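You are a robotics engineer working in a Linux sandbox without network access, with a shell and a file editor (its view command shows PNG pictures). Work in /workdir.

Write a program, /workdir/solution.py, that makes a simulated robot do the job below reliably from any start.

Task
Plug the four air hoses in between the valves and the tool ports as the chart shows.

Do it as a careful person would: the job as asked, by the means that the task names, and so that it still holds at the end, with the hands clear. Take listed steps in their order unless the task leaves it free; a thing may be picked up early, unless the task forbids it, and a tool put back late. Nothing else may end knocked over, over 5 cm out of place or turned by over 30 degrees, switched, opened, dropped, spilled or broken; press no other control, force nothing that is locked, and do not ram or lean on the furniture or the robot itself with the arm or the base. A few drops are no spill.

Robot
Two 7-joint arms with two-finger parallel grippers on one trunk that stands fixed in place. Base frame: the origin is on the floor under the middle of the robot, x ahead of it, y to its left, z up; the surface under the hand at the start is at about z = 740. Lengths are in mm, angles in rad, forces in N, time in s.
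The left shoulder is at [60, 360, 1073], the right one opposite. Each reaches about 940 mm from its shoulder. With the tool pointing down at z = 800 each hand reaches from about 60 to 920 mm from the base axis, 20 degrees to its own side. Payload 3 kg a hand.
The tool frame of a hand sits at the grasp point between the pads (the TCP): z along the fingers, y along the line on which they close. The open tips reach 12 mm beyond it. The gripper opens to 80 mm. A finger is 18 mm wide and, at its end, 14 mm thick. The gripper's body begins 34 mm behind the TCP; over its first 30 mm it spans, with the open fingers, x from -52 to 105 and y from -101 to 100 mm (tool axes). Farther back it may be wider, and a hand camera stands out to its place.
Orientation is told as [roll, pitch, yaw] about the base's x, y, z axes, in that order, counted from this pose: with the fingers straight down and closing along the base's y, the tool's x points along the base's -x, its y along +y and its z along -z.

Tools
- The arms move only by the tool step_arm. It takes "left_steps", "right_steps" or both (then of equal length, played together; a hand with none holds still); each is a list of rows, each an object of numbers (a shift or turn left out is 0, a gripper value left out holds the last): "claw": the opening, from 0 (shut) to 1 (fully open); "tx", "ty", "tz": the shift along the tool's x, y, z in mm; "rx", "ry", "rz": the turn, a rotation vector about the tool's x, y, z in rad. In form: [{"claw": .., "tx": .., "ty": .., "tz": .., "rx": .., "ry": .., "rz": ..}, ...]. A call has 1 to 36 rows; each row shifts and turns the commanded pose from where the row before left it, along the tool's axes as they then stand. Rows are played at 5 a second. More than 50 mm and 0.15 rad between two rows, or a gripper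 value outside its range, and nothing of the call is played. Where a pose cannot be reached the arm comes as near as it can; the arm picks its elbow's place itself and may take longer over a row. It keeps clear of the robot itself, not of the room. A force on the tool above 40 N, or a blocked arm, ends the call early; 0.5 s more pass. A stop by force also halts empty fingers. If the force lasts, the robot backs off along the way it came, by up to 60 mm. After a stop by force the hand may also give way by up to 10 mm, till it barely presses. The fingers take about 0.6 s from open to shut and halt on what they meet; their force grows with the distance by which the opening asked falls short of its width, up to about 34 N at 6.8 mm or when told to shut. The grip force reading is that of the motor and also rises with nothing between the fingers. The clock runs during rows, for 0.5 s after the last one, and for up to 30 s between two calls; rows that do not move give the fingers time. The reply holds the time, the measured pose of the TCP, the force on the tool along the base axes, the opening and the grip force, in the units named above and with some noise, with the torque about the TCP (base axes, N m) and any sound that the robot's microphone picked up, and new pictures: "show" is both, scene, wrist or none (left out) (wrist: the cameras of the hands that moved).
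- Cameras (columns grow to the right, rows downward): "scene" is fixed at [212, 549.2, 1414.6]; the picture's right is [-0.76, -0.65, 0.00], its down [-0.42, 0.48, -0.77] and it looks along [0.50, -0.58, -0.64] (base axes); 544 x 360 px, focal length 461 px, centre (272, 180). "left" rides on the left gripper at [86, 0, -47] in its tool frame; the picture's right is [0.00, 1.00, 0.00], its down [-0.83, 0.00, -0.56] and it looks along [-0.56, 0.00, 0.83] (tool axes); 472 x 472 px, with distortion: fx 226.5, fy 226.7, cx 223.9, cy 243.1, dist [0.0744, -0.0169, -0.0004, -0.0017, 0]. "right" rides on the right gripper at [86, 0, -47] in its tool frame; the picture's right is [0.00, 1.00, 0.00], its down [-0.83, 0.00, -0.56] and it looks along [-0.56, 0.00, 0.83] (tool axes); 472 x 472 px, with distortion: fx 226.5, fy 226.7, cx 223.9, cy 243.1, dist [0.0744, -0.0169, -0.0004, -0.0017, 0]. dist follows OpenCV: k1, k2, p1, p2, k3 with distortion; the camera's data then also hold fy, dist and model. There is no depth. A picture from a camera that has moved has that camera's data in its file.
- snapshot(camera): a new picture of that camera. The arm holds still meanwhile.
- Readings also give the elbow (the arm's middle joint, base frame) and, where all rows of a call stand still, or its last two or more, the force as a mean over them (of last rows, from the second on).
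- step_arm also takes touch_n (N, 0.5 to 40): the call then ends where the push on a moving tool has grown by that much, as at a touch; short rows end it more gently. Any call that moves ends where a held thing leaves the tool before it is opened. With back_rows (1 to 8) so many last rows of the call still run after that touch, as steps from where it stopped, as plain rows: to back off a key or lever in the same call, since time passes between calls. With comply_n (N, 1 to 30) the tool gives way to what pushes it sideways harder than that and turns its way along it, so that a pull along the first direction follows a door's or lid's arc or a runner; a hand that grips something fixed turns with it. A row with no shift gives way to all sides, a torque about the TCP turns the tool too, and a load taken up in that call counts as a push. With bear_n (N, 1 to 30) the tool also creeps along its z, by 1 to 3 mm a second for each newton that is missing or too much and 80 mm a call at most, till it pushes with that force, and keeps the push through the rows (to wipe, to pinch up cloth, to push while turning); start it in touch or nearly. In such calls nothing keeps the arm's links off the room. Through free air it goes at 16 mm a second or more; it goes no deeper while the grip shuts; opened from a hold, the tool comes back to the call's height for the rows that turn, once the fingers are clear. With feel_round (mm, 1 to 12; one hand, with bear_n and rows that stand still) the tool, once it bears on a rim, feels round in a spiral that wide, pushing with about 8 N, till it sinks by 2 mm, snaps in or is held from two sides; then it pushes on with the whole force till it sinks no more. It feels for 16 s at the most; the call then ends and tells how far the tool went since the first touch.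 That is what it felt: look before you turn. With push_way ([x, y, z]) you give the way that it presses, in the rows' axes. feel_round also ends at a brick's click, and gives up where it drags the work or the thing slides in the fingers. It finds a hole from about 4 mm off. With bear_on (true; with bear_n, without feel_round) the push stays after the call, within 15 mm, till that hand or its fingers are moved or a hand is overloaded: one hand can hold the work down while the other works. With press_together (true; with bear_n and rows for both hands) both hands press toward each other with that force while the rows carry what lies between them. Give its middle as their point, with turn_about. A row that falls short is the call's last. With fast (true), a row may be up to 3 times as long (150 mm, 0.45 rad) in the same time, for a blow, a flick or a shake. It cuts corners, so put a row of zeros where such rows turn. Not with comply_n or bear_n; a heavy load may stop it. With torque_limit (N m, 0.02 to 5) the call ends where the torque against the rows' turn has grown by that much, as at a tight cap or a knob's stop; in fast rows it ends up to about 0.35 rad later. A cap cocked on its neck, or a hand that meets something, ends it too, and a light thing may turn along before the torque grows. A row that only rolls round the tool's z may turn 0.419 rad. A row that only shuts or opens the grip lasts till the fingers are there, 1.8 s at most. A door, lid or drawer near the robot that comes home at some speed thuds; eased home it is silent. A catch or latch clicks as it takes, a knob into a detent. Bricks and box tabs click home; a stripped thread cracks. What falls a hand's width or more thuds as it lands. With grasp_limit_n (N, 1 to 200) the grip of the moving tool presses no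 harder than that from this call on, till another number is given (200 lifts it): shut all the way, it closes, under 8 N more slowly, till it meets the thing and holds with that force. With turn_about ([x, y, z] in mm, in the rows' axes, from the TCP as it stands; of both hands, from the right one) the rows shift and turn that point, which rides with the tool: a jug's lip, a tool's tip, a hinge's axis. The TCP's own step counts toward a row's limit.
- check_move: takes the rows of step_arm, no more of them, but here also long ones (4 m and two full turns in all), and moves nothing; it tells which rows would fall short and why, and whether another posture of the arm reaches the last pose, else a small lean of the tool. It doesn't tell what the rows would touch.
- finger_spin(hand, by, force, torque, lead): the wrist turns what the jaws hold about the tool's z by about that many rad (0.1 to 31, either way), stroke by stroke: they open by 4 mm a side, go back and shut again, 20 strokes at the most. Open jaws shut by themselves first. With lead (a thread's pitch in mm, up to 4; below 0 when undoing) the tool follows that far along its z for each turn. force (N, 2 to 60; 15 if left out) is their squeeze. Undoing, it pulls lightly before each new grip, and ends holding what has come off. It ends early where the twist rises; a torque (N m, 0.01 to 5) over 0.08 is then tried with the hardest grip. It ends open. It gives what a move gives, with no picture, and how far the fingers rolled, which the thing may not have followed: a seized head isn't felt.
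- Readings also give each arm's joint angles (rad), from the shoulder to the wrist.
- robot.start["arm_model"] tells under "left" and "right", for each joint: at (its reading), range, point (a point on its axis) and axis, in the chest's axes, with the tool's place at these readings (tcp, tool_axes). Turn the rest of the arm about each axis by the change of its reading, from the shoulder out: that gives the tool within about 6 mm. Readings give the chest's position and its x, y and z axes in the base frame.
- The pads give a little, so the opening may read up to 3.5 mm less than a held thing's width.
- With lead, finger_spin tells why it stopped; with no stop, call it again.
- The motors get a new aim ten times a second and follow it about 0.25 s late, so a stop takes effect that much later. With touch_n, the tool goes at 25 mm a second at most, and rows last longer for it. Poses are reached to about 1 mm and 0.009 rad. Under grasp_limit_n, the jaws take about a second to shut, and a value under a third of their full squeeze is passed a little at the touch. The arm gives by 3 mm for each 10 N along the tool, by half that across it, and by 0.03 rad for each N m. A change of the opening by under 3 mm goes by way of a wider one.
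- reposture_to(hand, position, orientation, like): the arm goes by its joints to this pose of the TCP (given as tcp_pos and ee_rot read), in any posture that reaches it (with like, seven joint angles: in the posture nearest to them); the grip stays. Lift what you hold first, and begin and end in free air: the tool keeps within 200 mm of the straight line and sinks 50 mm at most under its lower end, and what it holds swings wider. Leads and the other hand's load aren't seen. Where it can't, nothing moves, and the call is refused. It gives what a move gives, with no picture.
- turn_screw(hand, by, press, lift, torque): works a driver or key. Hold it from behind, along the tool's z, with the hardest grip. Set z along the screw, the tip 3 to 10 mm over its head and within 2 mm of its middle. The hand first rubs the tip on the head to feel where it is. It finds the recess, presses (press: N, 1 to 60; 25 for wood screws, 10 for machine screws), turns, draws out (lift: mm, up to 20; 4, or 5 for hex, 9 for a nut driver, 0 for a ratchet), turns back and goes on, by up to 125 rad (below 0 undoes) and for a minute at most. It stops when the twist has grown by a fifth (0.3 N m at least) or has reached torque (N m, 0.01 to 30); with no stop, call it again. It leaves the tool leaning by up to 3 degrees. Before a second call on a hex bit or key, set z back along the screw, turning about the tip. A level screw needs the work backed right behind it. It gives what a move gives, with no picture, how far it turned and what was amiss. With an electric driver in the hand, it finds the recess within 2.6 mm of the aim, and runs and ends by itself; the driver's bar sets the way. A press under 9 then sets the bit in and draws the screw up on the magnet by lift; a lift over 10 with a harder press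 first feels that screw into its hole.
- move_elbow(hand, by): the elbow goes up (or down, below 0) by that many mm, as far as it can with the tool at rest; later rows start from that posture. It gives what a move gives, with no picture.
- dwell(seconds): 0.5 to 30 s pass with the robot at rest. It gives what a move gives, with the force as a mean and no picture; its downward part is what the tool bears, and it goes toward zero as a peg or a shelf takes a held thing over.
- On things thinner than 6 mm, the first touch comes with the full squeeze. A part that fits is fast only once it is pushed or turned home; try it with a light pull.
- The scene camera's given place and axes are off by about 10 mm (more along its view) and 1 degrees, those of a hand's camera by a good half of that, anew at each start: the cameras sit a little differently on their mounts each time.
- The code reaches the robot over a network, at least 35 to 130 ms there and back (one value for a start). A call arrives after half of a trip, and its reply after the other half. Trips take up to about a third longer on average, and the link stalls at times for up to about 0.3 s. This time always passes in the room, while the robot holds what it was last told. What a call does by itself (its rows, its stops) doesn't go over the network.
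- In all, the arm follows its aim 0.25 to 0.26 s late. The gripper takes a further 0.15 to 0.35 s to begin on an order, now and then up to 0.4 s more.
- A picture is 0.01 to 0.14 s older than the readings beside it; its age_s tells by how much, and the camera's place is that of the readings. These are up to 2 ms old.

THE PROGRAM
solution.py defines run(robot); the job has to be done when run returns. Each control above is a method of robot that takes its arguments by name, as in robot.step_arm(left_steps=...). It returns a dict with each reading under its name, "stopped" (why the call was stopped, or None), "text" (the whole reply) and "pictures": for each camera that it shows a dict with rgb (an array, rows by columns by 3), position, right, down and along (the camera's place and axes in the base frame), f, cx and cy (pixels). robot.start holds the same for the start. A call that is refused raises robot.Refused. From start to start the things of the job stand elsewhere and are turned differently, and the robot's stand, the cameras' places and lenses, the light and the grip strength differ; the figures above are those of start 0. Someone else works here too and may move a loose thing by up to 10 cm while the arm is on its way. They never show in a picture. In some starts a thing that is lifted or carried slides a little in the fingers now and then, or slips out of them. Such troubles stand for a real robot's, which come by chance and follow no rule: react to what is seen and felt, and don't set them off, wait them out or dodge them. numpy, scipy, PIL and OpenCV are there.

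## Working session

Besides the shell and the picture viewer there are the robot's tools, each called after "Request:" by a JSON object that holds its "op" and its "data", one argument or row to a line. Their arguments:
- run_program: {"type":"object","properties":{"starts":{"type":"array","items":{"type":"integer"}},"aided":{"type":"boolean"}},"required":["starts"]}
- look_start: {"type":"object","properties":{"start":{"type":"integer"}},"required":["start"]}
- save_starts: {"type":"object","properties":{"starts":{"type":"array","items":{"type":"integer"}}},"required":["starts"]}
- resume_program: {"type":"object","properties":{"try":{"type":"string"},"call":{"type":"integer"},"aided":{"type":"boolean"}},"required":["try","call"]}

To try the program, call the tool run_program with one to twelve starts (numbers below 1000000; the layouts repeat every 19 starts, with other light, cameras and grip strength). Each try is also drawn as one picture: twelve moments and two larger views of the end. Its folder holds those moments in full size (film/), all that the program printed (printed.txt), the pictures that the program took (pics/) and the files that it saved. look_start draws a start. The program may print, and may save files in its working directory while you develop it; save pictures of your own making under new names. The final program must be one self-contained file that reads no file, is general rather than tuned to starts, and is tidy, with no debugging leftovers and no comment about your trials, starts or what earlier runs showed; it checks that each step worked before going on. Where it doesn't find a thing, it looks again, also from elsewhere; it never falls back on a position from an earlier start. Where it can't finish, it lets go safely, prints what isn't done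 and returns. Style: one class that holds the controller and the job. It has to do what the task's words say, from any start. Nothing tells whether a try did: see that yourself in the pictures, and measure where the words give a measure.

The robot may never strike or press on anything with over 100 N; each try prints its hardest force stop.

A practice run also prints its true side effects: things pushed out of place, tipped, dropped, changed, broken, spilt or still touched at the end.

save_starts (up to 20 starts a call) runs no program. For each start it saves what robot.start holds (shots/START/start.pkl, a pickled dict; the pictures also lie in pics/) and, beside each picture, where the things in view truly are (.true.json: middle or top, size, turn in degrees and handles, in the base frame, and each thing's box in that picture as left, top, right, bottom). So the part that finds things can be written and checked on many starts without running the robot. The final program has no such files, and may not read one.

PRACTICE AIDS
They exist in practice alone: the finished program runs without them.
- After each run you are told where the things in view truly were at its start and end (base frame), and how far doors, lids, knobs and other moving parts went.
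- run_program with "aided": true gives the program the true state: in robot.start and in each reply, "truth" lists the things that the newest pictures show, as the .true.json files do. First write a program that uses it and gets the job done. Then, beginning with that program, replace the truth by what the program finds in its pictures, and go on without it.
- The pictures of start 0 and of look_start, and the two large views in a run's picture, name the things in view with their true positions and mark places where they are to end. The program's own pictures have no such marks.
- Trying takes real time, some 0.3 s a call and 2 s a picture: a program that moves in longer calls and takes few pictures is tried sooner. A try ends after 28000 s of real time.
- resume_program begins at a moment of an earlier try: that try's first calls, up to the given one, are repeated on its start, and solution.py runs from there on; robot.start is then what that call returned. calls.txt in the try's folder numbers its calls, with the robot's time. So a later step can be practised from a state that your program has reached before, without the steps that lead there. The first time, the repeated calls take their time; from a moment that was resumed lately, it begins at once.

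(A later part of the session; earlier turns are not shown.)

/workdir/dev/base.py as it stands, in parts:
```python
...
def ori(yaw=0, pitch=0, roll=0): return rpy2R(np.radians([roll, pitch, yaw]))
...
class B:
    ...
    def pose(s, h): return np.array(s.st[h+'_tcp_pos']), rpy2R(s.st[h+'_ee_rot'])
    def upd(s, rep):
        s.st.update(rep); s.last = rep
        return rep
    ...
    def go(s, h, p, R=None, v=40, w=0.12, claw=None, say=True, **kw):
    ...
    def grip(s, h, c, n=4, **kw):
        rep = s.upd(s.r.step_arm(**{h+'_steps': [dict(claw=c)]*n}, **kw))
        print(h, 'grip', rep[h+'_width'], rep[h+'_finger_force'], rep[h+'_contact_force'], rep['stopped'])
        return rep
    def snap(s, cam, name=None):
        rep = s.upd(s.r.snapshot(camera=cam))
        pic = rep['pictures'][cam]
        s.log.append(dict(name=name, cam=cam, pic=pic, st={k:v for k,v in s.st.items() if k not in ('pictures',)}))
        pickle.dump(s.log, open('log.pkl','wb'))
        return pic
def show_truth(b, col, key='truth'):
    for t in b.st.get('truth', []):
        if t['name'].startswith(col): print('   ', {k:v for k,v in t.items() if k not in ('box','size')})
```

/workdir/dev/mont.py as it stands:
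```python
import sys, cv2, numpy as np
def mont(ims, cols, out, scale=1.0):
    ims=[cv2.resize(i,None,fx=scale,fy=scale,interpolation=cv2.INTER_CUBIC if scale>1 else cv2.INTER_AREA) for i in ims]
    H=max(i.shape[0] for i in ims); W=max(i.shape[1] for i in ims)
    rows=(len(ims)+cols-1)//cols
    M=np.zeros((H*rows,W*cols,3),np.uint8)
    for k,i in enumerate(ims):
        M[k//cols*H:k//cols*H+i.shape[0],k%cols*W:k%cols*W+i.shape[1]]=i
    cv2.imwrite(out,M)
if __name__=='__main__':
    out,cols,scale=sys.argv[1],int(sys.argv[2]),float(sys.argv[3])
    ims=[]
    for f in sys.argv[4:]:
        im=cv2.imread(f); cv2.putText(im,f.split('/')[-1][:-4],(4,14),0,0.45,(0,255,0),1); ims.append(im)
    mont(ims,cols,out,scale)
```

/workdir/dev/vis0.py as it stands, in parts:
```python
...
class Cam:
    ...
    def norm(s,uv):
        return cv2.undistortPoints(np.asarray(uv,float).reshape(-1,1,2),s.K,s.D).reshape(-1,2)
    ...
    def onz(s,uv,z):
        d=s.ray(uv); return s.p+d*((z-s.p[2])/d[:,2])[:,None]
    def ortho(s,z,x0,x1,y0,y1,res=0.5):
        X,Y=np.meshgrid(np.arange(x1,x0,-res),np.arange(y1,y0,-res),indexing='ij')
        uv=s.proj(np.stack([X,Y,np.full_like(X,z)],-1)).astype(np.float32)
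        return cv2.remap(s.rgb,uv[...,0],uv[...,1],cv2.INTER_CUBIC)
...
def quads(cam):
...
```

View /workdir/tmp/a.png

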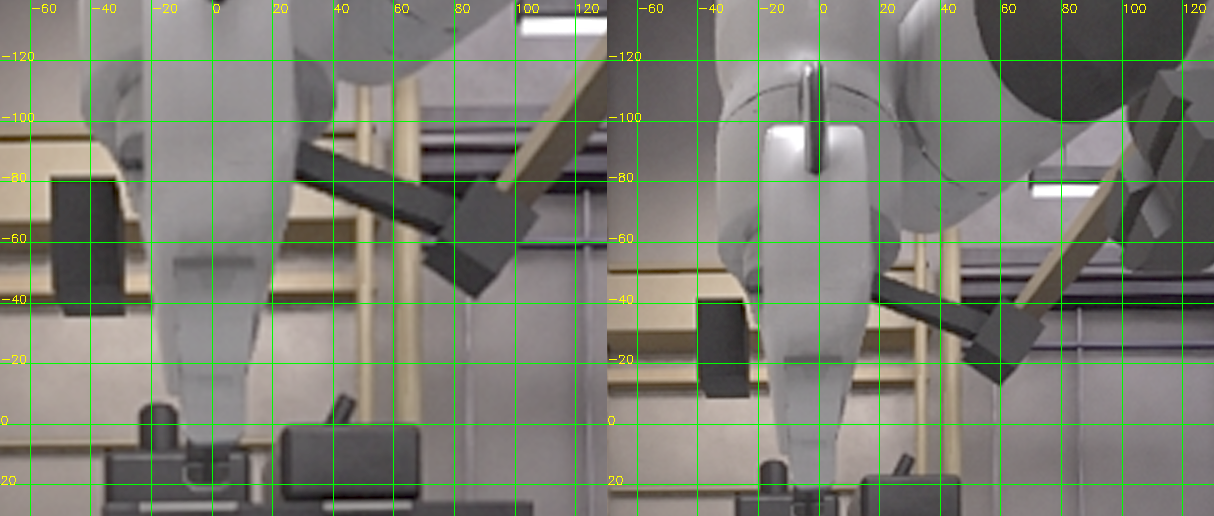

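```bash
cd /workdir; cat >> dev/base.py <<'EOF'
def frame(d, lean, phi):
    """tool axes for a plug pointing along d, hand leaning toward `lean`; phi>0: tip toward the camera"""
    d=np.array(d,float); d/=np.linalg.norm(d); e=np.array(lean,float); e-=d*(e@d); e/=np.linalg.norm(e)
    a=np.radians(abs(phi)); z=d*np.cos(a)-e*np.sin(a); x=(d*np.sin(a)+e*np.cos(a))*np.sign(phi)
    return np.array([x,np.cross(z,x),z]).T
def az(a): return np.array([np.cos(np.radians(a)),np.sin(np.radians(a)),0])
def plugs(b,col): return [t for t in b.st.get('truth',[]) if t['name']==col+' hose plug']
CAM = np.array([86,0,-47.]); LOOK = np.array([-0.5624,0,0.8269])
def view(target, dist, R):
    return np.array(target) - R@LOOK*dist - R@CAM, R
EOF
cat > dev/e4.py <<'EOF'
def run(robot):
    b = B(robot)
    b.go('right', [620, -150, 900], ori(90,-55), say=False)
    d=-az(20); c=np.array([660,347,748.]); g=c-d*13
    R=frame(d,[0,0,1],90)
    b.go('left', g+[0,0,60], R, claw=0.45, say=False)
    b.go('left', g+[0,0,7], R, v=15, say=False)
    b.grip('left', 0)
    b.go('left', g+[-60,0,12], R, v=15, say=False)
    b.go('left', g+[-60,0,7], R, v=15, say=False)
    b.grip('left', .45)
    R=frame(d,[0,0,1],48)
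    b.go('left', g+[-60,0,50], R, v=15)
    b.snap('left'); show_truth(b,'red')
    c=np.array(max(plugs(b,'red'),key=lambda t:t['centre'][1])['centre']); g=c-d*13
    b.go('left', g+[0,0,16], R, v=10)
    b.go('left', g+[0,0,5], R, v=3, touch_n=3)
    b.grip('left', 0)
    b.snap('left'); show_truth(b,'red')
    b.go('left', g+[0,0,100], R, v=15)
    b.snap('left'); show_truth(b,'red')
    R=frame([0,0,-1],az(165),48)
    b.go('left', [640,200,1000], R, v=20)
    b.go('left', [652,100,980], R, v=20)
    b.snap('left'); show_truth(b,'red'); b.snap('right')
    b.go('right', [620, -250, 950], ori(90,-55), say=False)
    b.go('left', [652,-20,950], R, v=20)
    b.go('left', [652,-20,840], R, v=15)
    b.snap('left'); show_truth(b,'red'); b.snap('right'); print(b.pose('left'))
EOF
cat dev/base.py dev/e4.py > solution.py
```

```text
(no output)
```

Request:
{"op": "run_program", "data": {
  "starts": [0],
  "aided": true
}}

```text
start 0: the program ran to its end; ended at 33 s after 24 calls; force stops 0; side effects: ah red a is still touched; picture: runs/006_start0/film.png
truly, at the start (base frame, mm): blue air hose middle [722.0, -226.0, 762.0]; blue hose plug middle [600.0, -240.0, 748.0], turned -65.0 degrees; blue hose plug middle [623.0, -291.0, 748.0], turned -66.0 degrees; red air hose middle [784.0, 363.0, 744.0]; red hose plug middle [660.0, 347.0, 748.0], turned -70.0 degrees; red hose plug middle [680.0, 295.0, 748.0], turned -70.0 degrees; yellow air hose middle [788.0, 187.0, 744.0]; yellow hose plug middle [667.0, 218.0, 748.0], turned -91.0 degrees; yellow hose plug middle [666.0, 162.0, 748.0], turned -91.0 degrees; black air hose middle [843.0, -272.0, 744.0]; black hose plug middle [720.0, -253.0, 748.0], turned -86.0 degrees; black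 hose plug middle [724.0, -309.0, 748.0], turned -86.0 degrees
truly, at the end (base frame, mm): blue air hose middle [722.0, -226.0, 762.0]; red air hose middle [658.0, -72.0, 929.0]; red hose plug middle [659.0, -19.0, 827.0], turned -102.0 degrees; red hose plug middle [648.0, -69.0, 798.0], turned -102.0 degrees; yellow air hose middle [788.0, 187.0, 744.0]; yellow hose plug middle [668.0, 218.0, 748.0], turned -92.0 degrees; yellow hose plug middle [666.0, 162.0, 748.0], turned -91.0 degrees; black air hose middle [843.0, -272.0, 744.0]; hose chart middle [1041.0, 81.0, 873.0], turned -85.0 degrees
e', 'centre': [730.0, 366.0, 744.0], 'corners': [[669.0, 281.0, 748.0], [807.0, 391.0, 743.0], [786.0, 424.0, 743.0], [624.0, 353.0, 748.0]], 'top_z': 748.0}
    {'name': 'red hose plug', 'centre': [602.0, 345.0, 748.0], 'yaw': -70.0, 'tilt': 90, 'foot_top_z': [740.0, 756.0]}
    {'name': 'red hose plug', 'centre': [650.0, 267.0, 748.0], 'yaw': -54.0, 'tilt': 90, 'foot_top_z': [740.0, 756.0]}
left go [614.22 350.45 848.  ] err [ 0.08  1.35 -0.3 ] [ 0.06  0.2  -0.  ] F [0.3, -0.5, -0.8] w 15.0 None J [-0.09  0.75  0.04  1.54  0.17  1.57  0.24]
    {'name': 'red air hose', 'centre': [721.0, 367.0, 783.0], 'corners': [[658.0, 281.0, 750.0], [794.0, 394.0, 762.0], [777.0, 423.0, 782.0], [624.0, 355.0, 841.0]], 'top_z': 841.0}
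    {'name': 'red hose plug', 'centre': [601.0, 347.0, 840.0], 'yaw': -70.0, 'tilt': 90, 'foot_top_z': [832.0, 848.0]}
    {'name': 'red hose plug', 'centre': [639.0, 267.0, 749.0], 'yaw': -53.0, 'tilt': 89, 'foot_top_z': [737.0, 762.0]}
left go [ 640  200 1000] err [-1.5  1.2  1.1] [ 0.03 -0.2  -0.21] F [-0.2, -0.8, -0.9] w 14.7 None J [ 0.14  0.16  0.15  2.48  0.12 -0.35 -0.11]
left go [652 100 980] err [ 0.7 -1.8 -0.3] [-0.46  0.05 -0.01] F [0.6, -0.7, 0.4] w 14.7 None J [ 0.64  0.34 -0.09  2.26  0.62 -0.34 -0.37]
    {'name': 'red air hose', 'centre': [662.0, 16.0, 1037.0], 'corners': [[658.0, -42.0, 1075.0], [658.0, -42.0, 1082.0], [661.0, 97.0, 990.0], [661.0, 97.0, 990.0]], 'top_z': 1112.0}
    {'name': 'red hose plug', 'centre': [660.0, 96.0, 966.0], 'yaw': -103.0, 'tilt': 1, 'foot_top_z': [941.0, 990.0]}
    {'name': 'red hose plug', 'centre': [660.0, 20.0, 891.0], 'yaw': -99.0, 'tilt': 13, 'foot_top_z': [865.0, 916.0]}
left go [652 -20 950] err [-0.9 -0.6  0.3] [0.13 0.19 0.19] F [0.6, -0.6, 0.7] w 14.7 None J [ 1.23  0.64 -0.54  1.97  0.99 -0.18 -0.4 ]
left go [652 -20 840] err [-0.1  2.9  0.3] [-0.08 -0.29  0.1 ] F [0.9, 0.5, -1.0] w 14.7 None J [ 0.82  0.81 -0.08  1.91  0.8  -0.46 -0.35]
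    {'name': 'red air hose', 'centre': [658.0, -71.0, 929.0], 'corners': [[653.0, -118.0, 986.0], [663.0, -22.0, 886.0], [660.0, -19.0, 851.0], [652.0, -118.0, 979.0]], 'top_z': 1012.0}
    {'name': 'red hose plug', 'centre': [659.0, -19.0, 827.0], 'yaw': -102.0, 'tilt': 1, 'foot_top_z': [802.0, 851.0]}
    {'name': 'red hose plug', 'centre': [648.0, -69.0, 798.0], 'yaw': -102.0, 'tilt': 12, 'foot_top_z': [772.0, 823.0]}
(array([651.9, -17.1, 840.3]), array([[-0.64,  0.26,  0.72],
       [ 0.17,  0.97, -0.19],
       [-0.75,  0.  , -0.67]]))
```

```bash
cd /workdir; R=runs/006_start0; grep -E "^left" $R/printed.txt | head -8 | cut -c1-200; python3 dev/mont.py tmp/a.png 4 0.9 $(ls $R/pics/*.png | grep -v 000_)
```

```text
left grip 14.9 34.0 [0.4, 0.9, 0.0] None
left grip 35.6 0.1 [-0.2, -0.8, 0.2] None
left go [612.22 351.45 798.  ] err [-0.62  1.95  0.7 ] [0.06 0.33 0.07] F [0.2, 0.7, -0.1] w 35.6 None J [-0.09  0.83  0.04  1.53  0.17  1.49  0.22]
left go [614.22 350.45 764.  ] err [ 0.18 -0.75 -1.1 ] [-0.36  0.11 -0.02] F [-0.2, 0.2, 0.6] w 35.6 None J [-0.09  0.91  0.04  1.5   0.17  1.45  0.21]
left go [614.22 350.45 753.  ] err [ 1.08 -0.05  2.2 ] [ 0.36 -0.11  0.01] F [-0.3, -0.5, 0.2] w 35.6 stopped in row 4 (left hand): the force on the tool changed by as much as was asked; the commanded
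left grip 15.0 34.3 [0.0, 0.4, 1.1] None
left go [614.22 350.45 848.  ] err [ 0.08  1.35 -0.3 ] [ 0.06  0.2  -0.  ] F [0.3, -0.5, -0.8] w 15.0 None J [-0.09  0.75  0.04  1.54  0.17  1.57  0.24]
left go [ 640  200 1000] err [-1.5  1.2  1.1] [ 0.03 -0.2  -0.21] F [-0.2, -0.8, -0.9] w 14.7 None J [ 0.14  0.16  0.15  2.48  0.12 -0.35 -0.11]
```

View /workdir/tmp/a.png

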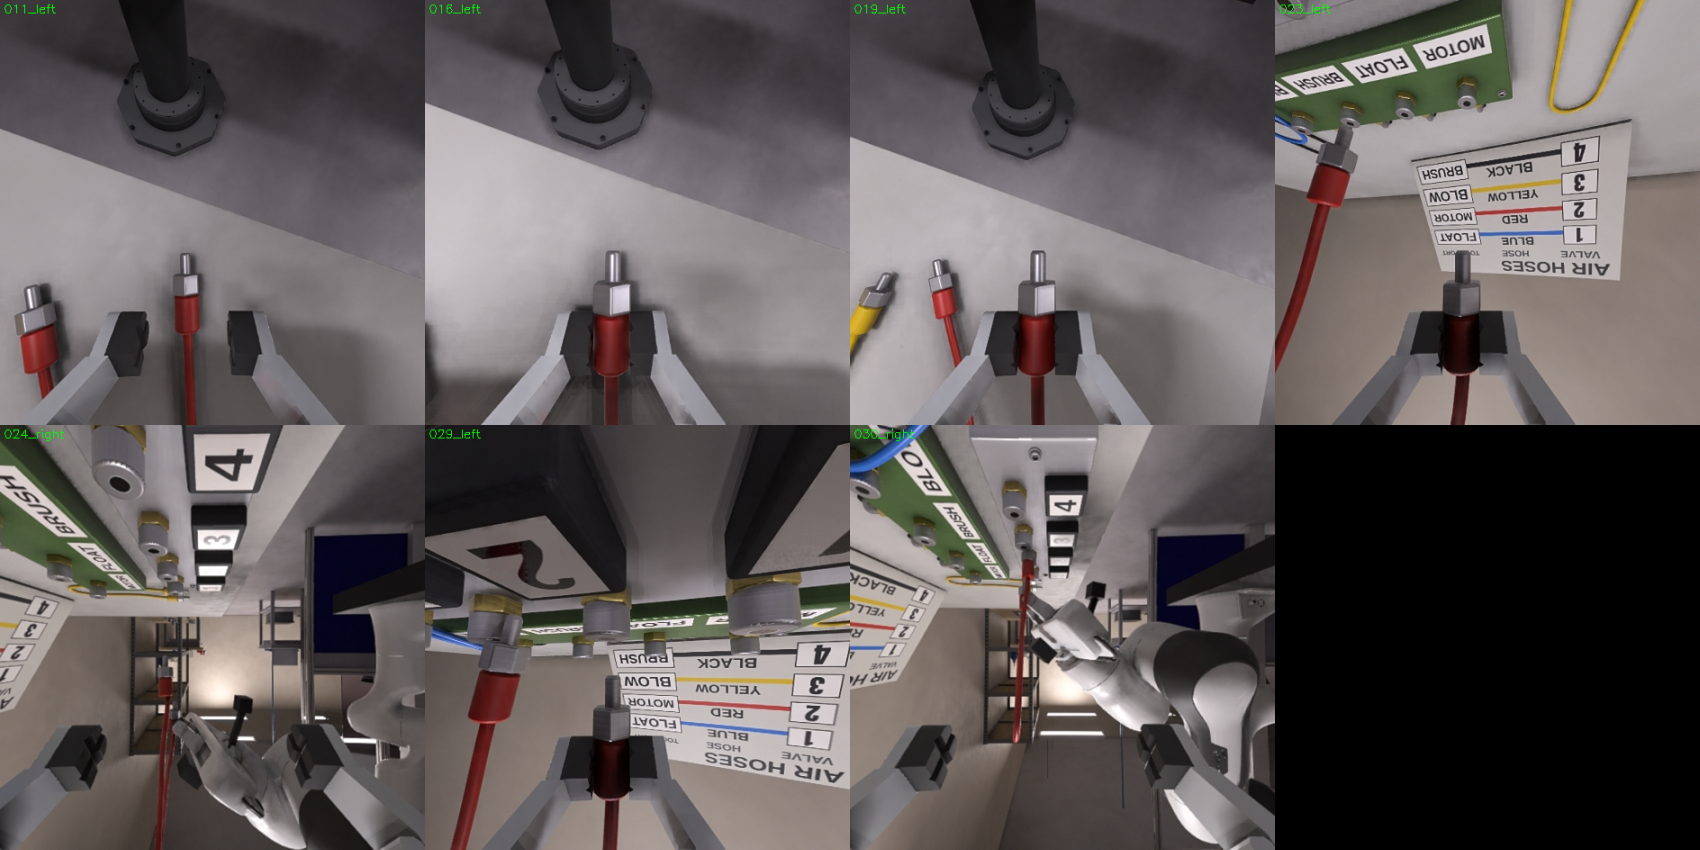

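```bash
cd /workdir; cat > dev/e5.py <<'EOF'
def run(robot):
    b = B(robot)
    p,R=b.pose('left')
    p=p+[-6.7,-0.7,-10]
    for i in range(2): b.go('left', p, R, v=5)
    b.snap('left'); show_truth(b,'red hose')
    for i in range(14):
        v=R.T@[0,0,-2.]
        r=b.upd(robot.step_arm(left_steps=[dict(tx=v[0],ty=v[1],tz=v[2]),{},{}]))
        print(r['left_tcp_pos'],r['left_ee_rot'],r['left_mean force'],r['left_moment'],r['stopped'],[l for l in r['text'].split('\n') if 'sound' in l or 'click' in l], [k for k in r if k not in robot.start])
        if r['left_mean force'][2]>24: break
    b.snap('left'); show_truth(b,'red hose'); b.snap('right')
    for i in range(5):
        v=R.T@[0,0,2.]
        r=b.upd(robot.step_arm(left_steps=[dict(tx=v[0],ty=v[1],tz=v[2]),{},{}]))
        print(r['left_tcp_pos'],r['left_ee_rot'],r['left_mean force'],r['left_moment'],r['stopped'])
        if r['left_mean force'][2]<-5: break
    b.grip('left',.45)
    p,R=b.pose('left')
    b.go('left',p-R[:,2]*80,R,v=15)
    robot.dwell(seconds=2)
    b.snap('left'); show_truth(b,'red'); b.snap('right')
EOF
cat dev/base.py dev/e5.py > solution.py
```

```text
(no output)
```

Request:
{"op": "resume_program", "data": {
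  "try": "runs/006_start0",
  "call": 24,
  "aided": true
}}

```text
start 0: the program ran to its end; ended at 63 s after 29 calls; force stops 0; side effects: none; picture: runs/007_start0/film.png
truly, at the start (base frame, mm): blue air hose middle [722.0, -226.0, 762.0]; blue hose plug middle [600.0, -240.0, 748.0], turned -65.0 degrees; blue hose plug middle [623.0, -291.0, 748.0], turned -66.0 degrees; red air hose middle [784.0, 363.0, 744.0]; red hose plug middle [660.0, 347.0, 748.0], turned -70.0 degrees; red hose plug middle [680.0, 295.0, 748.0], turned -70.0 degrees; yellow air hose middle [788.0, 187.0, 744.0]; yellow hose plug middle [667.0, 218.0, 748.0], turned -91.0 degrees; yellow hose plug middle [666.0, 162.0, 748.0], turned -91.0 degrees; black air hose middle [843.0, -272.0, 744.0]; black hose plug middle [720.0, -253.0, 748.0], turned -86.0 degrees; black hose plug middle [724.0, -309.0, 748.0], turned -86.0 degrees
truly, at the end (base frame, mm): blue air hose middle [722.0, -226.0, 762.0]; red air hose middle [657.0, -46.0, 917.0]; red hose plug middle [652.0, -20.0, 796.0], turned -102.0 degrees; red hose plug middle [647.0, -67.0, 796.0], turned -101.0 degrees; yellow air hose middle [788.0, 187.0, 744.0]; yellow hose plug middle [668.0, 218.0, 748.0], turned -92.0 degrees; yellow hose plug middle [666.0, 162.0, 748.0], turned -91.0 degrees; black air hose middle [843.0, -272.0, 744.0]; black hose plug middle [720.0, -253.0, 748.0], turned -86.0 degrees; black hose plug middle [724.0, -309.0, 748.0], turned -86.0 degrees
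46] [0.06, 0.12, 0.02] None [] ['left_mean force', 'right_mean force', "left joints allow a turn about the tool's z of"]
[644.9, -18.0, 815.8] [0.0, -0.841, -0.26] [-5.31, 2.08, 6.1] [0.09, 0.15, -0.02] None [] ['left_mean force', 'right_mean force', "left joints allow a turn about the tool's z of"]
[644.7, -17.9, 815.1] [0.0, -0.841, -0.26] [-5.8, 2.75, 8.14] [0.1, 0.13, -0.01] None [] ['left_mean force', 'right_mean force', "left joints allow a turn about the tool's z of"]
[645.0, -18.1, 814.6] [0.0, -0.843, -0.26] [-5.98, 3.07, 10.57] [0.08, 0.15, -0.02] None [] ['left_mean force', 'right_mean force', "left joints allow a turn about the tool's z of"]
[644.9, -17.9, 811.5] [0.0, -0.843, -0.26] [-5.8, 3.2, 9.84] [0.06, 0.12, -0.04] None [] ['left_mean force', 'right_mean force', "left joints allow a turn about the tool's z of"]
[644.7, -18.0, 809.8] [0.0, -0.844, -0.258] [-6.03, 3.15, 10.64] [0.08, 0.07, 0.03] None [] ['left_mean force', 'right_mean force', "left joints allow a turn about the tool's z of", 'heard']
[644.7, -18.0, 809.7] [0.0, -0.847, -0.258] [-6.92, 3.9, 13.74] [0.08, 0.12, 0.02] None [] ['left_mean force', 'right_mean force', "left joints allow a turn about the tool's z of"]
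    {'name': 'red hose plug', 'centre': [652.0, -20.0, 796.0], 'yaw': -102.0, 'tilt': 0, 'foot_top_z': [772.0, 820.0]}
    {'name': 'red hose plug', 'centre': [647.0, -67.0, 796.0], 'yaw': -101.0, 'tilt': 0, 'foot_top_z': [772.0, 820.0]}
[644.7, -18.0, 809.8] [0.0, -0.845, -0.258] [-5.54, 2.85, 9.7] [0.06, 0.02, -0.01] None
[644.8, -18.0, 809.8] [0.0, -0.843, -0.258] [-4.88, 2.38, 6.12] [0.02, 0.04, 0.01] None
[644.8, -18.0, 809.8] [0.0, -0.841, -0.26] [-4.24, 2.09, 2.9] [0.01, 0.03, 0.01] None
[644.9, -18.0, 809.8] [0.0, -0.837, -0.26] [-3.42, 1.1, -1.2] [0.03, 0.09, -0.03] None
[645.0, -18.0, 809.9] [0.0, -0.834, -0.26] [-2.91, 0.83, -5.29] [0.05, 0.14, 0.0] None
left grip 35.7 0.1 [0.5, -0.7, 1.1] None
left go [587.77  -2.65 863.65] err [1.43 0.15 2.05] [ 0.26 -0.49  0.02] F [0.2, -0.9, -0.1] w 35.7 None J [ 0.83  0.65 -0.02  2.15  0.81 -0.56 -0.33]
    {'name': 'red air hose', 'centre': [657.0, -46.0, 917.0], 'corners': [[654.0, -75.0, 970.0], [665.0, -19.0, 970.0], [653.0, -20.0, 820.0], [647.0, -67.0, 820.0]], 'top_z': 1004.0}
    {'name': 'red hose plug', 'centre': [652.0, -20.0, 796.0], 'yaw': -102.0, 'tilt': 1, 'foot_top_z': [772.0, 820.0]}
    {'name': 'red hose plug', 'centre': [647.0, -67.0, 796.0], 'yaw': -101.0, 'tilt': 0, 'foot_top_z': [772.0, 820.0]}
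```

```bash
cd /workdir; R=runs/007_start0; head -14 $R/printed.txt | cut -c1-140; python3 dev/mont.py tmp/a.png 4 0.9 $(ls $R/pics/*.png | grep -v 000_ | tail -4)
```

```text
left go [645.3 -18.  830.4] err [-0.2 -1.2 -0.2] [0. 0. 0.] F [0.3, 0.0, -0.2] w 15.0 None J [ 0.81  0.83 -0.06  1.91  0.79 -0.49 -0.34]
left go [645.3 -18.  830.4] err [ 0.7 -0.1  0. ] [-0.   -0.    0.11] F [0.0, -0.2, -0.7] w 15.0 None J [ 0.81  0.83 -0.06  1.91  0.79 -0.49 
    {'name': 'red hose plug', 'centre': [654.0, -20.0, 816.0], 'yaw': -102.0, 'tilt': 1, 'foot_top_z': [792.0, 841.0]}
    {'name': 'red hose plug', 'centre': [647.0, -68.0, 797.0], 'yaw': -101.0, 'tilt': 9, 'foot_top_z': [772.0, 823.0]}
[646.1, -18.3, 828.5] [0.0, -0.841, -0.26] [0.21, 0.15, -0.2] [0.02, -0.02, 0.0] None [] ['left_mean force', 'right_mean force', "left joint
[645.9, -18.2, 826.4] [0.0, -0.841, -0.26] [0.19, -0.3, -0.25] [0.01, -0.01, 0.02] None [] ['left_mean force', 'right_mean force', "left joi
[646.3, -18.3, 824.9] [0.0, -0.841, -0.26] [-0.11, -0.28, -0.39] [-0.01, 0.03, -0.06] None [] ['left_mean force', 'right_mean force', "left 
[645.9, -18.2, 822.8] [0.0, -0.841, -0.26] [-0.6, 0.04, 0.21] [0.03, -0.01, 0.0] None [] ['left_mean force', 'right_mean force', "left joint
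[644.9, -17.9, 820.8] [0.0, -0.839, -0.26] [-2.03, 1.06, 2.45] [0.04, 0.12, -0.03] None [] ['left_mean force', 'right_mean force', "left joi
[645.0, -18.1, 819.9] [0.0, -0.839, -0.26] [-3.82, 1.26, 3.3] [0.06, 0.13, -0.01] None [] ['left_mean force', 'right_mean force', "left join
[645.0, -18.1, 818.1] [0.0, -0.838, -0.26] [-3.96, 1.33, 3.27] [0.05, 0.11, 0.03] None [] ['left_mean force', 'right_mean force', "left join
[644.9, -18.0, 816.5] [0.0, -0.839, -0.26] [-4.09, 1.74, 3.46] [0.06, 0.12, 0.02] None [] ['left_mean force', 'right_mean force', "left join
[644.9, -18.0, 815.8] [0.0, -0.841, -0.26] [-5.31, 2.08, 6.1] [0.09, 0.15, -0.02] None [] ['left_mean force', 'right_mean force', "left join
[644.7, -17.9, 815.1] [0.0, -0.841, -0.26] [-5.8, 2.75, 8.14] [0.1, 0.13, -0.01] None [] ['left_mean force', 'right_mean force', "left joint
```

View /workdir/tmp/a.png

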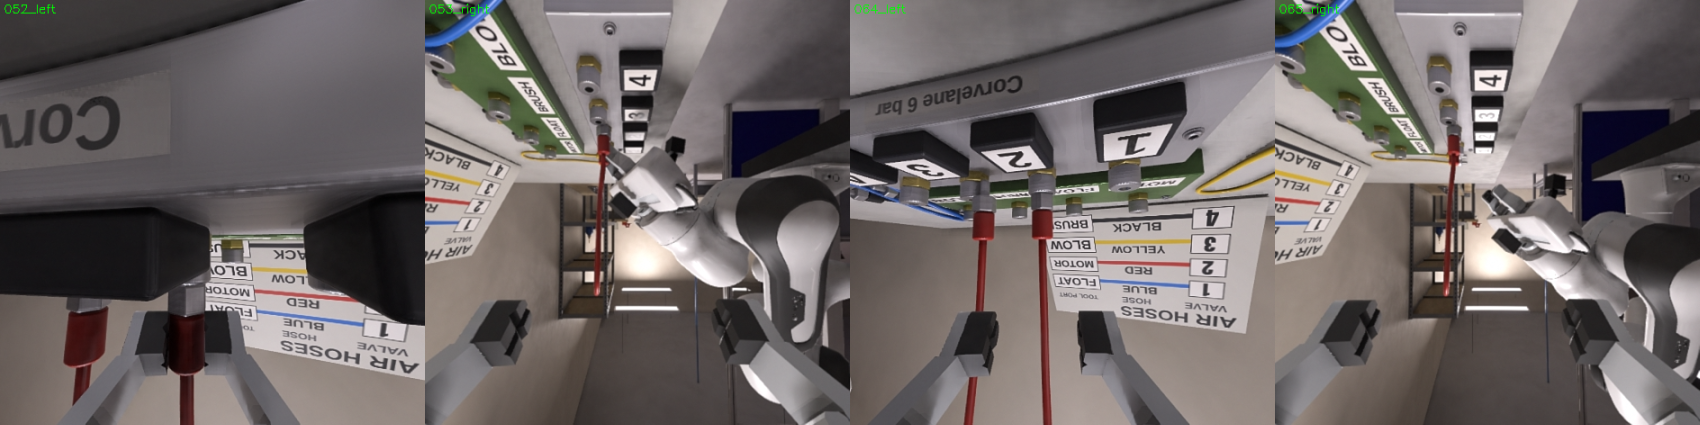

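```bash
cd /workdir
cat > tmp/t.py <<'EOF'
import sys; sys.path.insert(0,'dev')
from vis0 import *
from mont import mont
ims=[]
for i in range(19):
    s=pickle.load(open(f'shots/{i}/start.pkl','rb'))
    a=Cam(s['pictures']['left']).ortho(745,500,1000,-50,600,2.5); b=Cam(s['pictures']['right']).ortho(745,500,1000,-650,-50,2.5)
    im=np.hstack([a,b])[...,::-1].copy(); cv2.putText(im,str(i),(5,20),0,.7,(0,255,0),2)
    for y in range(-600,601,200): cv2.line(im,(int((600-y)/2.5),190),(int((600-y)/2.5),200),(0,255,255),1)
    for x in range(500,1001,100): cv2.line(im,(0,int((1000-x)/2.5)),(10,int((1000-x)/2.5)),(0,255,255),1)
    ims.append(im)
    out=[]
    for h in ('left','right'):
        c=Cam(s['pictures'][h])
        for q in quads(c):
            P=c.onz(q,778); e=np.linalg.norm(P-np.roll(P,1,0),axis=1)
            if 22<e.min() and e.max()<32: out.append(P.mean(0)[:2].round().astype(int).tolist())
    print(i,sorted(out,key=lambda p:-p[1]))
mont(ims,3,'tmp/a.png')
EOF
python3 tmp/t.py
```

```text
0 [[604, -78], [614, -93], [604, -139], [614, -155]]
1 [[609, 35], [609, -24], [591, -74], [592, -135]]
2 [[603, 42], [603, -18]]
3 [[605, 47], [604, -14], [599, -70], [604, -75], [599, -129], [602, -136]]
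4 [[601, 54], [599, 42], [601, -8], [598, -17], [601, -71], [601, -134]]
5 [[597, 49], [603, 41], [597, -12], [602, -19], [598, -74], [599, -135]]
6 [[605, 45], [607, 28], [605, -15], [605, -75], [604, -135]]
7 [[610, 36], [611, 33], [611, -27], [611, -87], [610, -147]]
8 [[604, 38], [598, 32], [604, -22], [598, -27], [604, -83], [599, -86], [599, -146]]
9 [[608, 42], [608, -17], [608, -77], [609, -136]]
10 [[615, -24], [614, -84], [613, -144]]
11 [[605, 40], [618, 34], [618, -26], [604, -77], [617, -86], [618, -146]]
12 [[609, 40], [609, -21], [609, -81], [609, -142], [606, -147]]
13 [[615, 41], [604, -18], [615, -19], [605, -79], [605, -140]]
14 [[602, 34], [598, 28], [602, -26], [598, -35], [602, -86], [602, -145]]
15 [[613, 37], [613, -23], [604, -68], [613, -83], [613, -143]]
16 [[600, 36], [620, 32], [620, -29], [602, -84], [621, -91], [602, -144], [621, -153]]
17 [[594, -12], [595, -71]]
18 [[601, -75], [601, -135]]
```

View /workdir/tmp/a.png

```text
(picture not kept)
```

```bash
cd /workdir; cat > dev/ik.py <<'EOF'
import sys; sys.path.insert(0,'/workdir/dev')
from base import *
S=pickle.load(open('/workdir/shots/0/start.pkl','rb'))
class Arm:
    def __init__(s,h):
        m=S['arm_model'][h]; s.at=np.array(m['at']); s.rng=np.array(m['range']); s.pt=np.array(m['point'])+[0,0,1073]; s.ax=np.array(m['axis']); s.ax/=np.linalg.norm(s.ax,axis=1)[:,None]
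        s.tcp=np.array(m['tcp'])+[0,0,1073]; s.R=np.array(m['tool_axes']).T
    def fk(s,q):
        R=np.eye(3); t=np.zeros(3); P=[];A=[]
        Rs=Rot.from_rotvec(s.ax*(q-s.at)[:,None]).as_matrix()
        for i in range(7):
            P.append(R@s.pt[i]+t); A.append(R@s.ax[i]); t=t+R@(s.pt[i]-Rs[i]@s.pt[i]); R=R@Rs[i]
        return R@s.tcp+t,R@s.R,np.array(P),np.array(A)
    def ik(s,p,R,q=None,n=150):
        q=s.at.copy() if q is None else q.copy(); lo,hi=s.rng.T.copy(); lo[3]=0.5
        for i in range(n):
            t,Q,P,A=s.fk(q); e=np.r_[(p-t)/300,Rot.from_matrix(R@Q.T).as_rotvec()]
            if np.linalg.norm(e)<1e-3: break
            J=np.vstack([np.cross(A,t-P).T/300,A.T]); w=np.ones(7)
            for _ in range(2):
                dq=w*((J*w).T@np.linalg.solve((J*w)@(J*w).T+1e-3*np.eye(6),e))
                w[((q<=lo+1e-6)&(dq<0))|((q>=hi-1e-6)&(dq>0))]=0
            q=np.clip(q+dq*min(1,0.2/abs(dq).max()),lo,hi)
        return q,np.linalg.norm(e)<3e-3
ARM={h:Arm(h) for h in ('left','right')}
if __name__=='__main__':
    socks=dict(V1=(652,40),V2=(652,-20),V3=(652,-80),V4=(652,-140),P1=(765,65),P2=(765,-11),P3=(765,-88),P4=(765,-164))
    for h,azs in (('left',range(70,221,15)),('right',range(290,139,-15))):
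        print(h,' '.join(f'{a:10d}' for a in azs))
        for n,(x,y) in socks.items():
            out=[]
            for a in azs:
                q,ok=ARM[h].ik(np.array([x,y,813.]),frame([0,0,-1],az(a),48))
                out.append(f'{q[3]:4.1f},{q[5]:5.2f}' if ok else '    --    ')
            print(n,'  ',' '.join(out))
EOF
python3 dev/ik.py
cat > dev/e6.py <<'EOF'
def run(robot):
    b = B(robot)
    def F(h='left'):
        r=b.upd(robot.dwell(seconds=1)); print('   F',r[h+'_mean force'],r[h+'_moment'],r[h+'_tcp_pos'])
    # dark box against the free plug's hose
    R=frame([0,0,-1],az(170),25)
    b.go('left',[570,-55,860],R,v=20,claw=.4,say=False)
    b.go('left',[590,-57,815],R,v=20,say=False)
    for x in (615,630,640,650):
        b.go('left',[x,-67+(647-x)*.176,815],R,v=5,say=False); F()
        b.snap('right'); show_truth(b,'red hose')
    b.go('left',[570,-55,860],R,v=20,say=False)
    # camera against the table
    R=frame([0,0,-1],az(150),50)
    b.go('left',[700,420,900],R,v=30,say=False)
    b.go('left',[700,450,790],R,v=30,say=False)
    r=b.go('left',[700,450,762],R,v=3,touch_n=2); print(r['text'][:600])
    b.go('left',[700,450,860],R,v=30,say=False)
EOF
cat dev/base.py dev/e6.py > solution.py; tail -3 runs/007_start0/calls.txt
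```

```text
left         70         85        100        115        130        145        160        175        190        205        220
V1     1.6, 0.93  1.8, 0.68  1.9, 0.38  2.0,-0.14  2.1,-0.41  2.1,-0.57  2.1,-0.58  1.9, 0.72  1.9,-0.06  1.9, 0.33  1.8, 0.61
V2     1.6, 0.87  1.7, 0.58  1.8, 0.22  1.9,-0.17  2.0,-0.40  2.0,-0.53  1.9,-0.49  1.8,-0.28  1.8, 0.19  1.7, 0.52  1.6, 0.78
V3     1.4, 0.82  1.6, 0.50  1.7, 0.13  1.8,-0.17  1.8,-0.37  1.8,-0.45  1.8,-0.36  1.7, 0.05  1.6, 0.50  1.5, 0.74  1.4, 0.96
V4     1.3, 0.80  1.5, 0.46  1.6, 0.12  1.7,-0.14  1.7,-0.31  1.6,-0.34  1.6,-0.18  1.5, 0.26  1.4, 0.60  1.3, 0.88  1.0, 1.17
P1     1.0, 1.19  1.3, 0.86  1.5, 0.52  1.6, 0.16  1.7,-0.13  1.7,-0.32  1.7,-0.38  1.7,-0.26  1.6, 0.10  1.5, 0.47  1.4, 0.77
P2     0.7, 1.20  1.2, 0.81  1.4, 0.45  1.5, 0.12  1.6,-0.12  1.6,-0.27  1.5,-0.27  1.5,-0.07  1.4, 0.29  1.3, 0.62  1.1, 0.93
P3        --      0.9, 0.83  1.2, 0.45  1.3, 0.15  1.3,-0.06  1.3,-0.16  1.3,-0.10  1.3, 0.15  1.2, 0.48  1.0, 0.80     --    
P4        --         --      0.7, 0.57  1.0, 0.25  1.0, 0.06  1.0, 0.01  1.0, 0.13  0.9, 0.39  0.6, 0.75     --         --    
right        290        275        260        245        230        215        200        185        170        155        140
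V1     1.5, 0.82  1.7, 0.53  1.8, 0.20  1.9,-0.17  1.9,-0.39  1.9,-0.49  1.9,-0.41  1.9,-0.20  1.7, 0.27  1.7, 0.59  1.5, 0.84
V2     1.6, 0.87  1.8, 0.60  1.9, 0.30  2.0,-0.15  2.0,-0.41  2.1,-0.55  2.1,-0.52  2.0,-0.35  1.9, 0.02  1.8, 0.39  1.7, 0.67
V3     1.7, 0.93  1.8, 0.69  1.9, 0.42  2.0,-0.02  2.1,-0.41  2.2,-0.58     --      2.1,-0.47  2.0,-0.21  2.0, 0.20  1.9, 0.51
V4     1.7, 0.99  1.9, 0.77  2.0, 0.54  2.0, 0.24  2.2,-0.40     --         --      2.2,-0.57  2.1,-0.39  2.1, 0.01  2.0, 0.36
P1        --      1.0, 0.81  1.2, 0.45  1.4, 0.14  1.4,-0.09  1.4,-0.20  1.4,-0.16  1.4, 0.03  1.3, 0.35  1.1, 0.70  0.8, 1.07
P2     0.8, 1.17  1.2, 0.80  1.4, 0.47  1.5, 0.14  1.6,-0.13  1.6,-0.28  1.6,-0.30  1.6,-0.16  1.5, 0.14  1.4, 0.50  1.2, 0.83
P3     1.0, 1.18  1.3, 0.85  1.5, 0.54  1.6, 0.19  1.7,-0.12  1.8,-0.32  1.8,-0.39  1.8,-0.30  1.7,-0.07  1.6, 0.32  1.5, 0.66
P4     1.1, 1.23  1.4, 0.93  1.6, 0.63  1.7, 0.30  1.8,-0.07  1.9,-0.31  1.9,-0.44  1.9,-0.41  1.8,-0.23  1.7, 0.12  1.6, 0.50
51 63.0 s dwell
52 63.1 s snapshot
53 63.1 s snapshot
```

Request:
{"op": "resume_program", "data": {
  "try": "runs/007_start0",
  "call": 53,
  "aided": true
}}

```text
start 0: the program ran to its end; ended at 87 s after 19 calls; force stops 0; side effects: none; picture: runs/008_start0/film.png
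truly, at the start (base frame, mm): blue air hose middle [722.0, -226.0, 762.0]; blue hose plug middle [600.0, -240.0, 748.0], turned -65.0 degrees; blue hose plug middle [623.0, -291.0, 748.0], turned -66.0 degrees; red air hose middle [784.0, 363.0, 744.0]; red hose plug middle [660.0, 347.0, 748.0], turned -70.0 degrees; red hose plug middle [680.0, 295.0, 748.0], turned -70.0 degrees; yellow air hose middle [788.0, 187.0, 744.0]; yellow hose plug middle [667.0, 218.0, 748.0], turned -91.0 degrees; yellow hose plug middle [666.0, 162.0, 748.0], turned -91.0 degrees; black air hose middle [843.0, -272.0, 744.0]; black hose plug middle [720.0, -253.0, 748.0], turned -86.0 degrees; black hose plug middle [724.0, -309.0, 748.0], turned -86.0 degrees
truly, at the end (base frame, mm): blue air hose middle [722.0, -226.0, 762.0]; blue hose plug middle [600.0, -240.0, 748.0], turned -65.0 degrees; blue hose plug middle [623.0, -291.0, 748.0], turned -66.0 degrees; red air hose middle [658.0, -46.0, 917.0]; red hose plug middle [652.0, -20.0, 796.0], turned -102.0 degrees; red hose plug middle [647.0, -67.0, 796.0], turned -98.0 degrees; yellow air hose middle [788.0, 187.0, 744.0]; yellow hose plug middle [668.0, 218.0, 748.0], turned -92.0 degrees; yellow hose plug middle [666.0, 162.0, 748.0], turned -91.0 degrees; black air hose middle [843.0, -272.0, 744.0]; black hose plug middle [720.0, -253.0, 748.0], turned -86.0 degrees; black hose plug middle [724.0, -309.0, 748.0], turned -86.0 degrees
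   F [0.07, 0.03, -0.18] [0.0, 0.02, 0.0] [614.4, -60.8, 814.5]
    {'name': 'red hose plug', 'centre': [652.0, -20.0, 796.0], 'yaw': -102.0, 'tilt': 1, 'foot_top_z': [772.0, 820.0]}
    {'name': 'red hose plug', 'centre': [647.0, -67.0, 796.0], 'yaw': -101.0, 'tilt': 0, 'foot_top_z': [772.0, 820.0]}
   F [-0.2, -0.13, -0.13] [-0.01, 0.0, -0.02] [630.4, -62.9, 814.9]
    {'name': 'red hose plug', 'centre': [652.0, -20.0, 796.0], 'yaw': -102.0, 'tilt': 1, 'foot_top_z': [772.0, 820.0]}
    {'name': 'red hose plug', 'centre': [648.0, -67.0, 797.0], 'yaw': -101.0, 'tilt': 5, 'foot_top_z': [772.0, 821.0]}
   F [-0.07, 0.13, -0.01] [0.0, -0.02, 0.01] [638.9, -65.9, 815.4]
    {'name': 'red hose plug', 'centre': [652.0, -20.0, 796.0], 'yaw': -102.0, 'tilt': 1, 'foot_top_z': [772.0, 820.0]}
    {'name': 'red hose plug', 'centre': [650.0, -68.0, 798.0], 'yaw': -101.0, 'tilt': 11, 'foot_top_z': [772.0, 823.0]}
   F [-0.62, 0.13, 0.15] [0.01, -0.06, 0.1] [650.9, -67.8, 814.4]
    {'name': 'red hose plug', 'centre': [652.0, -20.0, 796.0], 'yaw': -102.0, 'tilt': 2, 'foot_top_z': [772.0, 820.0]}
    {'name': 'red hose plug', 'centre': [651.0, -68.0, 798.0], 'yaw': -99.0, 'tilt': 19, 'foot_top_z': [772.0, 824.0]}
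left go [700 450 762] err [ 0.1  0.6 19.6] [ 0.08 -0.    0.18] F [0.3, -0.8, 1.4] w 32.0 stopped in row 5 (left hand): the force on the tool changed by as much as was asked; the commanded pose now lies on the row's line, as far along as the tool got J [ 0.54  0.92 -0.8   2.    2.18  1.   -2.26]
clock: 86.0
left_tcp_pos: [700.1, 450.6, 781.6]
left_ee_rot: [0.002, -0.872, -0.522]
left_contact_force: [0.3, -0.8, 1.4]
left_moment: [0.03, 0.18, 0.04]
left_width: 32.0
left_finger_force: 0.1
left_joint angles: [0.536, 0.915, -0.799, 1.997, 2.178, 1.0, -2.257]
left_elbow: [337.6, 265.1, 1220.9]
right_tcp_pos: [619.9, -249.8, 951.4]
right_ee_rot: [-0.002, -0.96, 1.567]
right_contact_force: [0.7, -0.5, 0.0]
right_moment: [0.01, 0.04, -0.02]
right_width: 79.9
right_finger_force: 0.1
right_joint angles: [-0.178, 0.316, 0.136, 2.093, 1.07, 1.129, -2.306]
right_elbow: [234.7, -378.1, 1346.1]
left
```

```bash
cd /workdir
cat > dev/e7.py <<'EOF'
def run(robot):
    b = B(robot)
    p,R=b.pose('left')
    base=np.array([645.1,-18.0,828])
    for off in ((2,0),(-2,0),(0,3),(0,-3),(3,0),(-3,0),(0,4.5),(4.5,0),(-4.5,0),(0,6),(6,0)):
        q=base+[*off,0]
        for i in range(2): b.go('left', q, R, v=8, say=False)
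        p0=b.pose('left')[0]
        r=b.go('left', q-[0,0,13], R, v=2, say=False, touch_n=7)
        p1=b.pose('left')[0]; F=r['left_contact_force']; st=r['stopped']
        b.go('left', p1+[0,0,13], R, v=5, say=False)
        b.snap('left'); t=max(plugs(b,'red'),key=lambda t:t['centre'][1])
        print(off,'from',p0-base,'to',p1-base,'F',F,bool(st),r.get('heard'),'plug-tcp',t['centre']-b.pose('left')[0],t['tilt'])
EOF
cat dev/base.py dev/e7.py > solution.py
```

```text
(no output)
```

Request:
{"op": "resume_program", "data": {
  "try": "runs/006_start0",
  "call": 24,
  "aided": true
}}

```text
start 0: the program ran to its end; ended at 84 s after 55 calls; force stops 0; side effects: ah red a is still touched; picture: runs/009_start0/film.png
truly, at the start (base frame, mm): blue air hose middle [722.0, -226.0, 762.0]; blue hose plug middle [600.0, -240.0, 748.0], turned -65.0 degrees; blue hose plug middle [623.0, -291.0, 748.0], turned -66.0 degrees; red air hose middle [784.0, 363.0, 744.0]; red hose plug middle [660.0, 347.0, 748.0], turned -70.0 degrees; red hose plug middle [680.0, 295.0, 748.0], turned -70.0 degrees; yellow air hose middle [788.0, 187.0, 744.0]; yellow hose plug middle [667.0, 218.0, 748.0], turned -91.0 degrees; yellow hose plug middle [666.0, 162.0, 748.0], turned -91.0 degrees; black air hose middle [843.0, -272.0, 744.0]; black hose plug middle [720.0, -253.0, 748.0], turned -86.0 degrees; black hose plug middle [724.0, -309.0, 748.0], turned -86.0 degrees
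truly, at the end (base frame, mm): blue air hose middle [722.0, -226.0, 762.0]; red air hose middle [657.0, -66.0, 928.0]; red hose plug middle [658.0, -18.0, 822.0], turned -102.0 degrees; red hose plug middle [648.0, -68.0, 797.0], turned -102.0 degrees; yellow air hose middle [788.0, 187.0, 744.0]; yellow hose plug middle [668.0, 218.0, 748.0], turned -92.0 degrees; yellow hose plug middle [666.0, 162.0, 748.0], turned -91.0 degrees; black air hose middle [843.0, -272.0, 744.0]; black hose plug middle [724.0, -309.0, 748.0], turned -86.0 degrees; hose chart middle [1041.0, 81.0, 873.0], turned -85.0 degrees
(2, 0) from [ 2.4  0.1 -0.4] to [ 2.4  0.  -4.2] F [0.3, 1.0, 0.5] True None plug-tcp [  7.2  -2.5 -14.2] 1
(-2, 0) from [-2.1  0.   0.4] to [-2.9  0.2 -4.1] F [0.4, 0.2, 0.4] True None plug-tcp [  7.8  -2.2 -14.1] 1
(0, 3) from [ 0.4  3.1 -0.1] to [ 0.6  3.3 -4. ] F [0.1, 0.0, 0.7] True None plug-tcp [  7.8  -2.5 -14. ] 0
(0, -3) from [ 0.  -2.8 -0.1] to [ 0.1 -3.1 -4.1] F [0.2, -0.4, 0.4] True None plug-tcp [  7.7  -1.8 -14.1] 0
(3, 0) from [ 2.9 -0.3  0.5] to [ 3.5  0.5 -4. ] F [-0.4, 0.4, 0.4] True None plug-tcp [  7.5  -2.6 -14.3] 1
(-3, 0) from [-2.9 -0.7  0.4] to [-3.   0.  -4.3] F [-0.3, 0.3, 1.2] True None plug-tcp [  7.2  -1.9 -13.9] 1
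(0, 4.5) from [-0.1  4.  -0.1] to [ 0.4  6.2 -3.9] F [1.1, 0.4, -0.5] True None plug-tcp [  7.2  -1.8 -13.4] 0
(4.5, 0) from [ 5.  -0.3  0. ] to [ 5.1 -0.1 -4.2] F [0.3, -0.8, 0.4] True None plug-tcp [  7.2  -2.2 -13.6] 0
(-4.5, 0) from [-4.1 -0.5  0.5] to [-4.4  0.4 -4.2] F [-0.3, 1.1, 0.3] True None plug-tcp [  7.2  -2.  -13.8] 1
(0, 6) from [-0.3  6.5 -0.9] to [ 0.1  3.9 -4.4] F [0.4, 0.0, 0.9] True None plug-tcp [  7.8  -2.3 -14.3] 0
(6, 0) from [ 6.   0.8 -0.4] to [ 6.   2.  -4.3] F [0.2, 0.4, -0.1] True None plug-tcp [  6.9  -2.2 -13.8] 0
```

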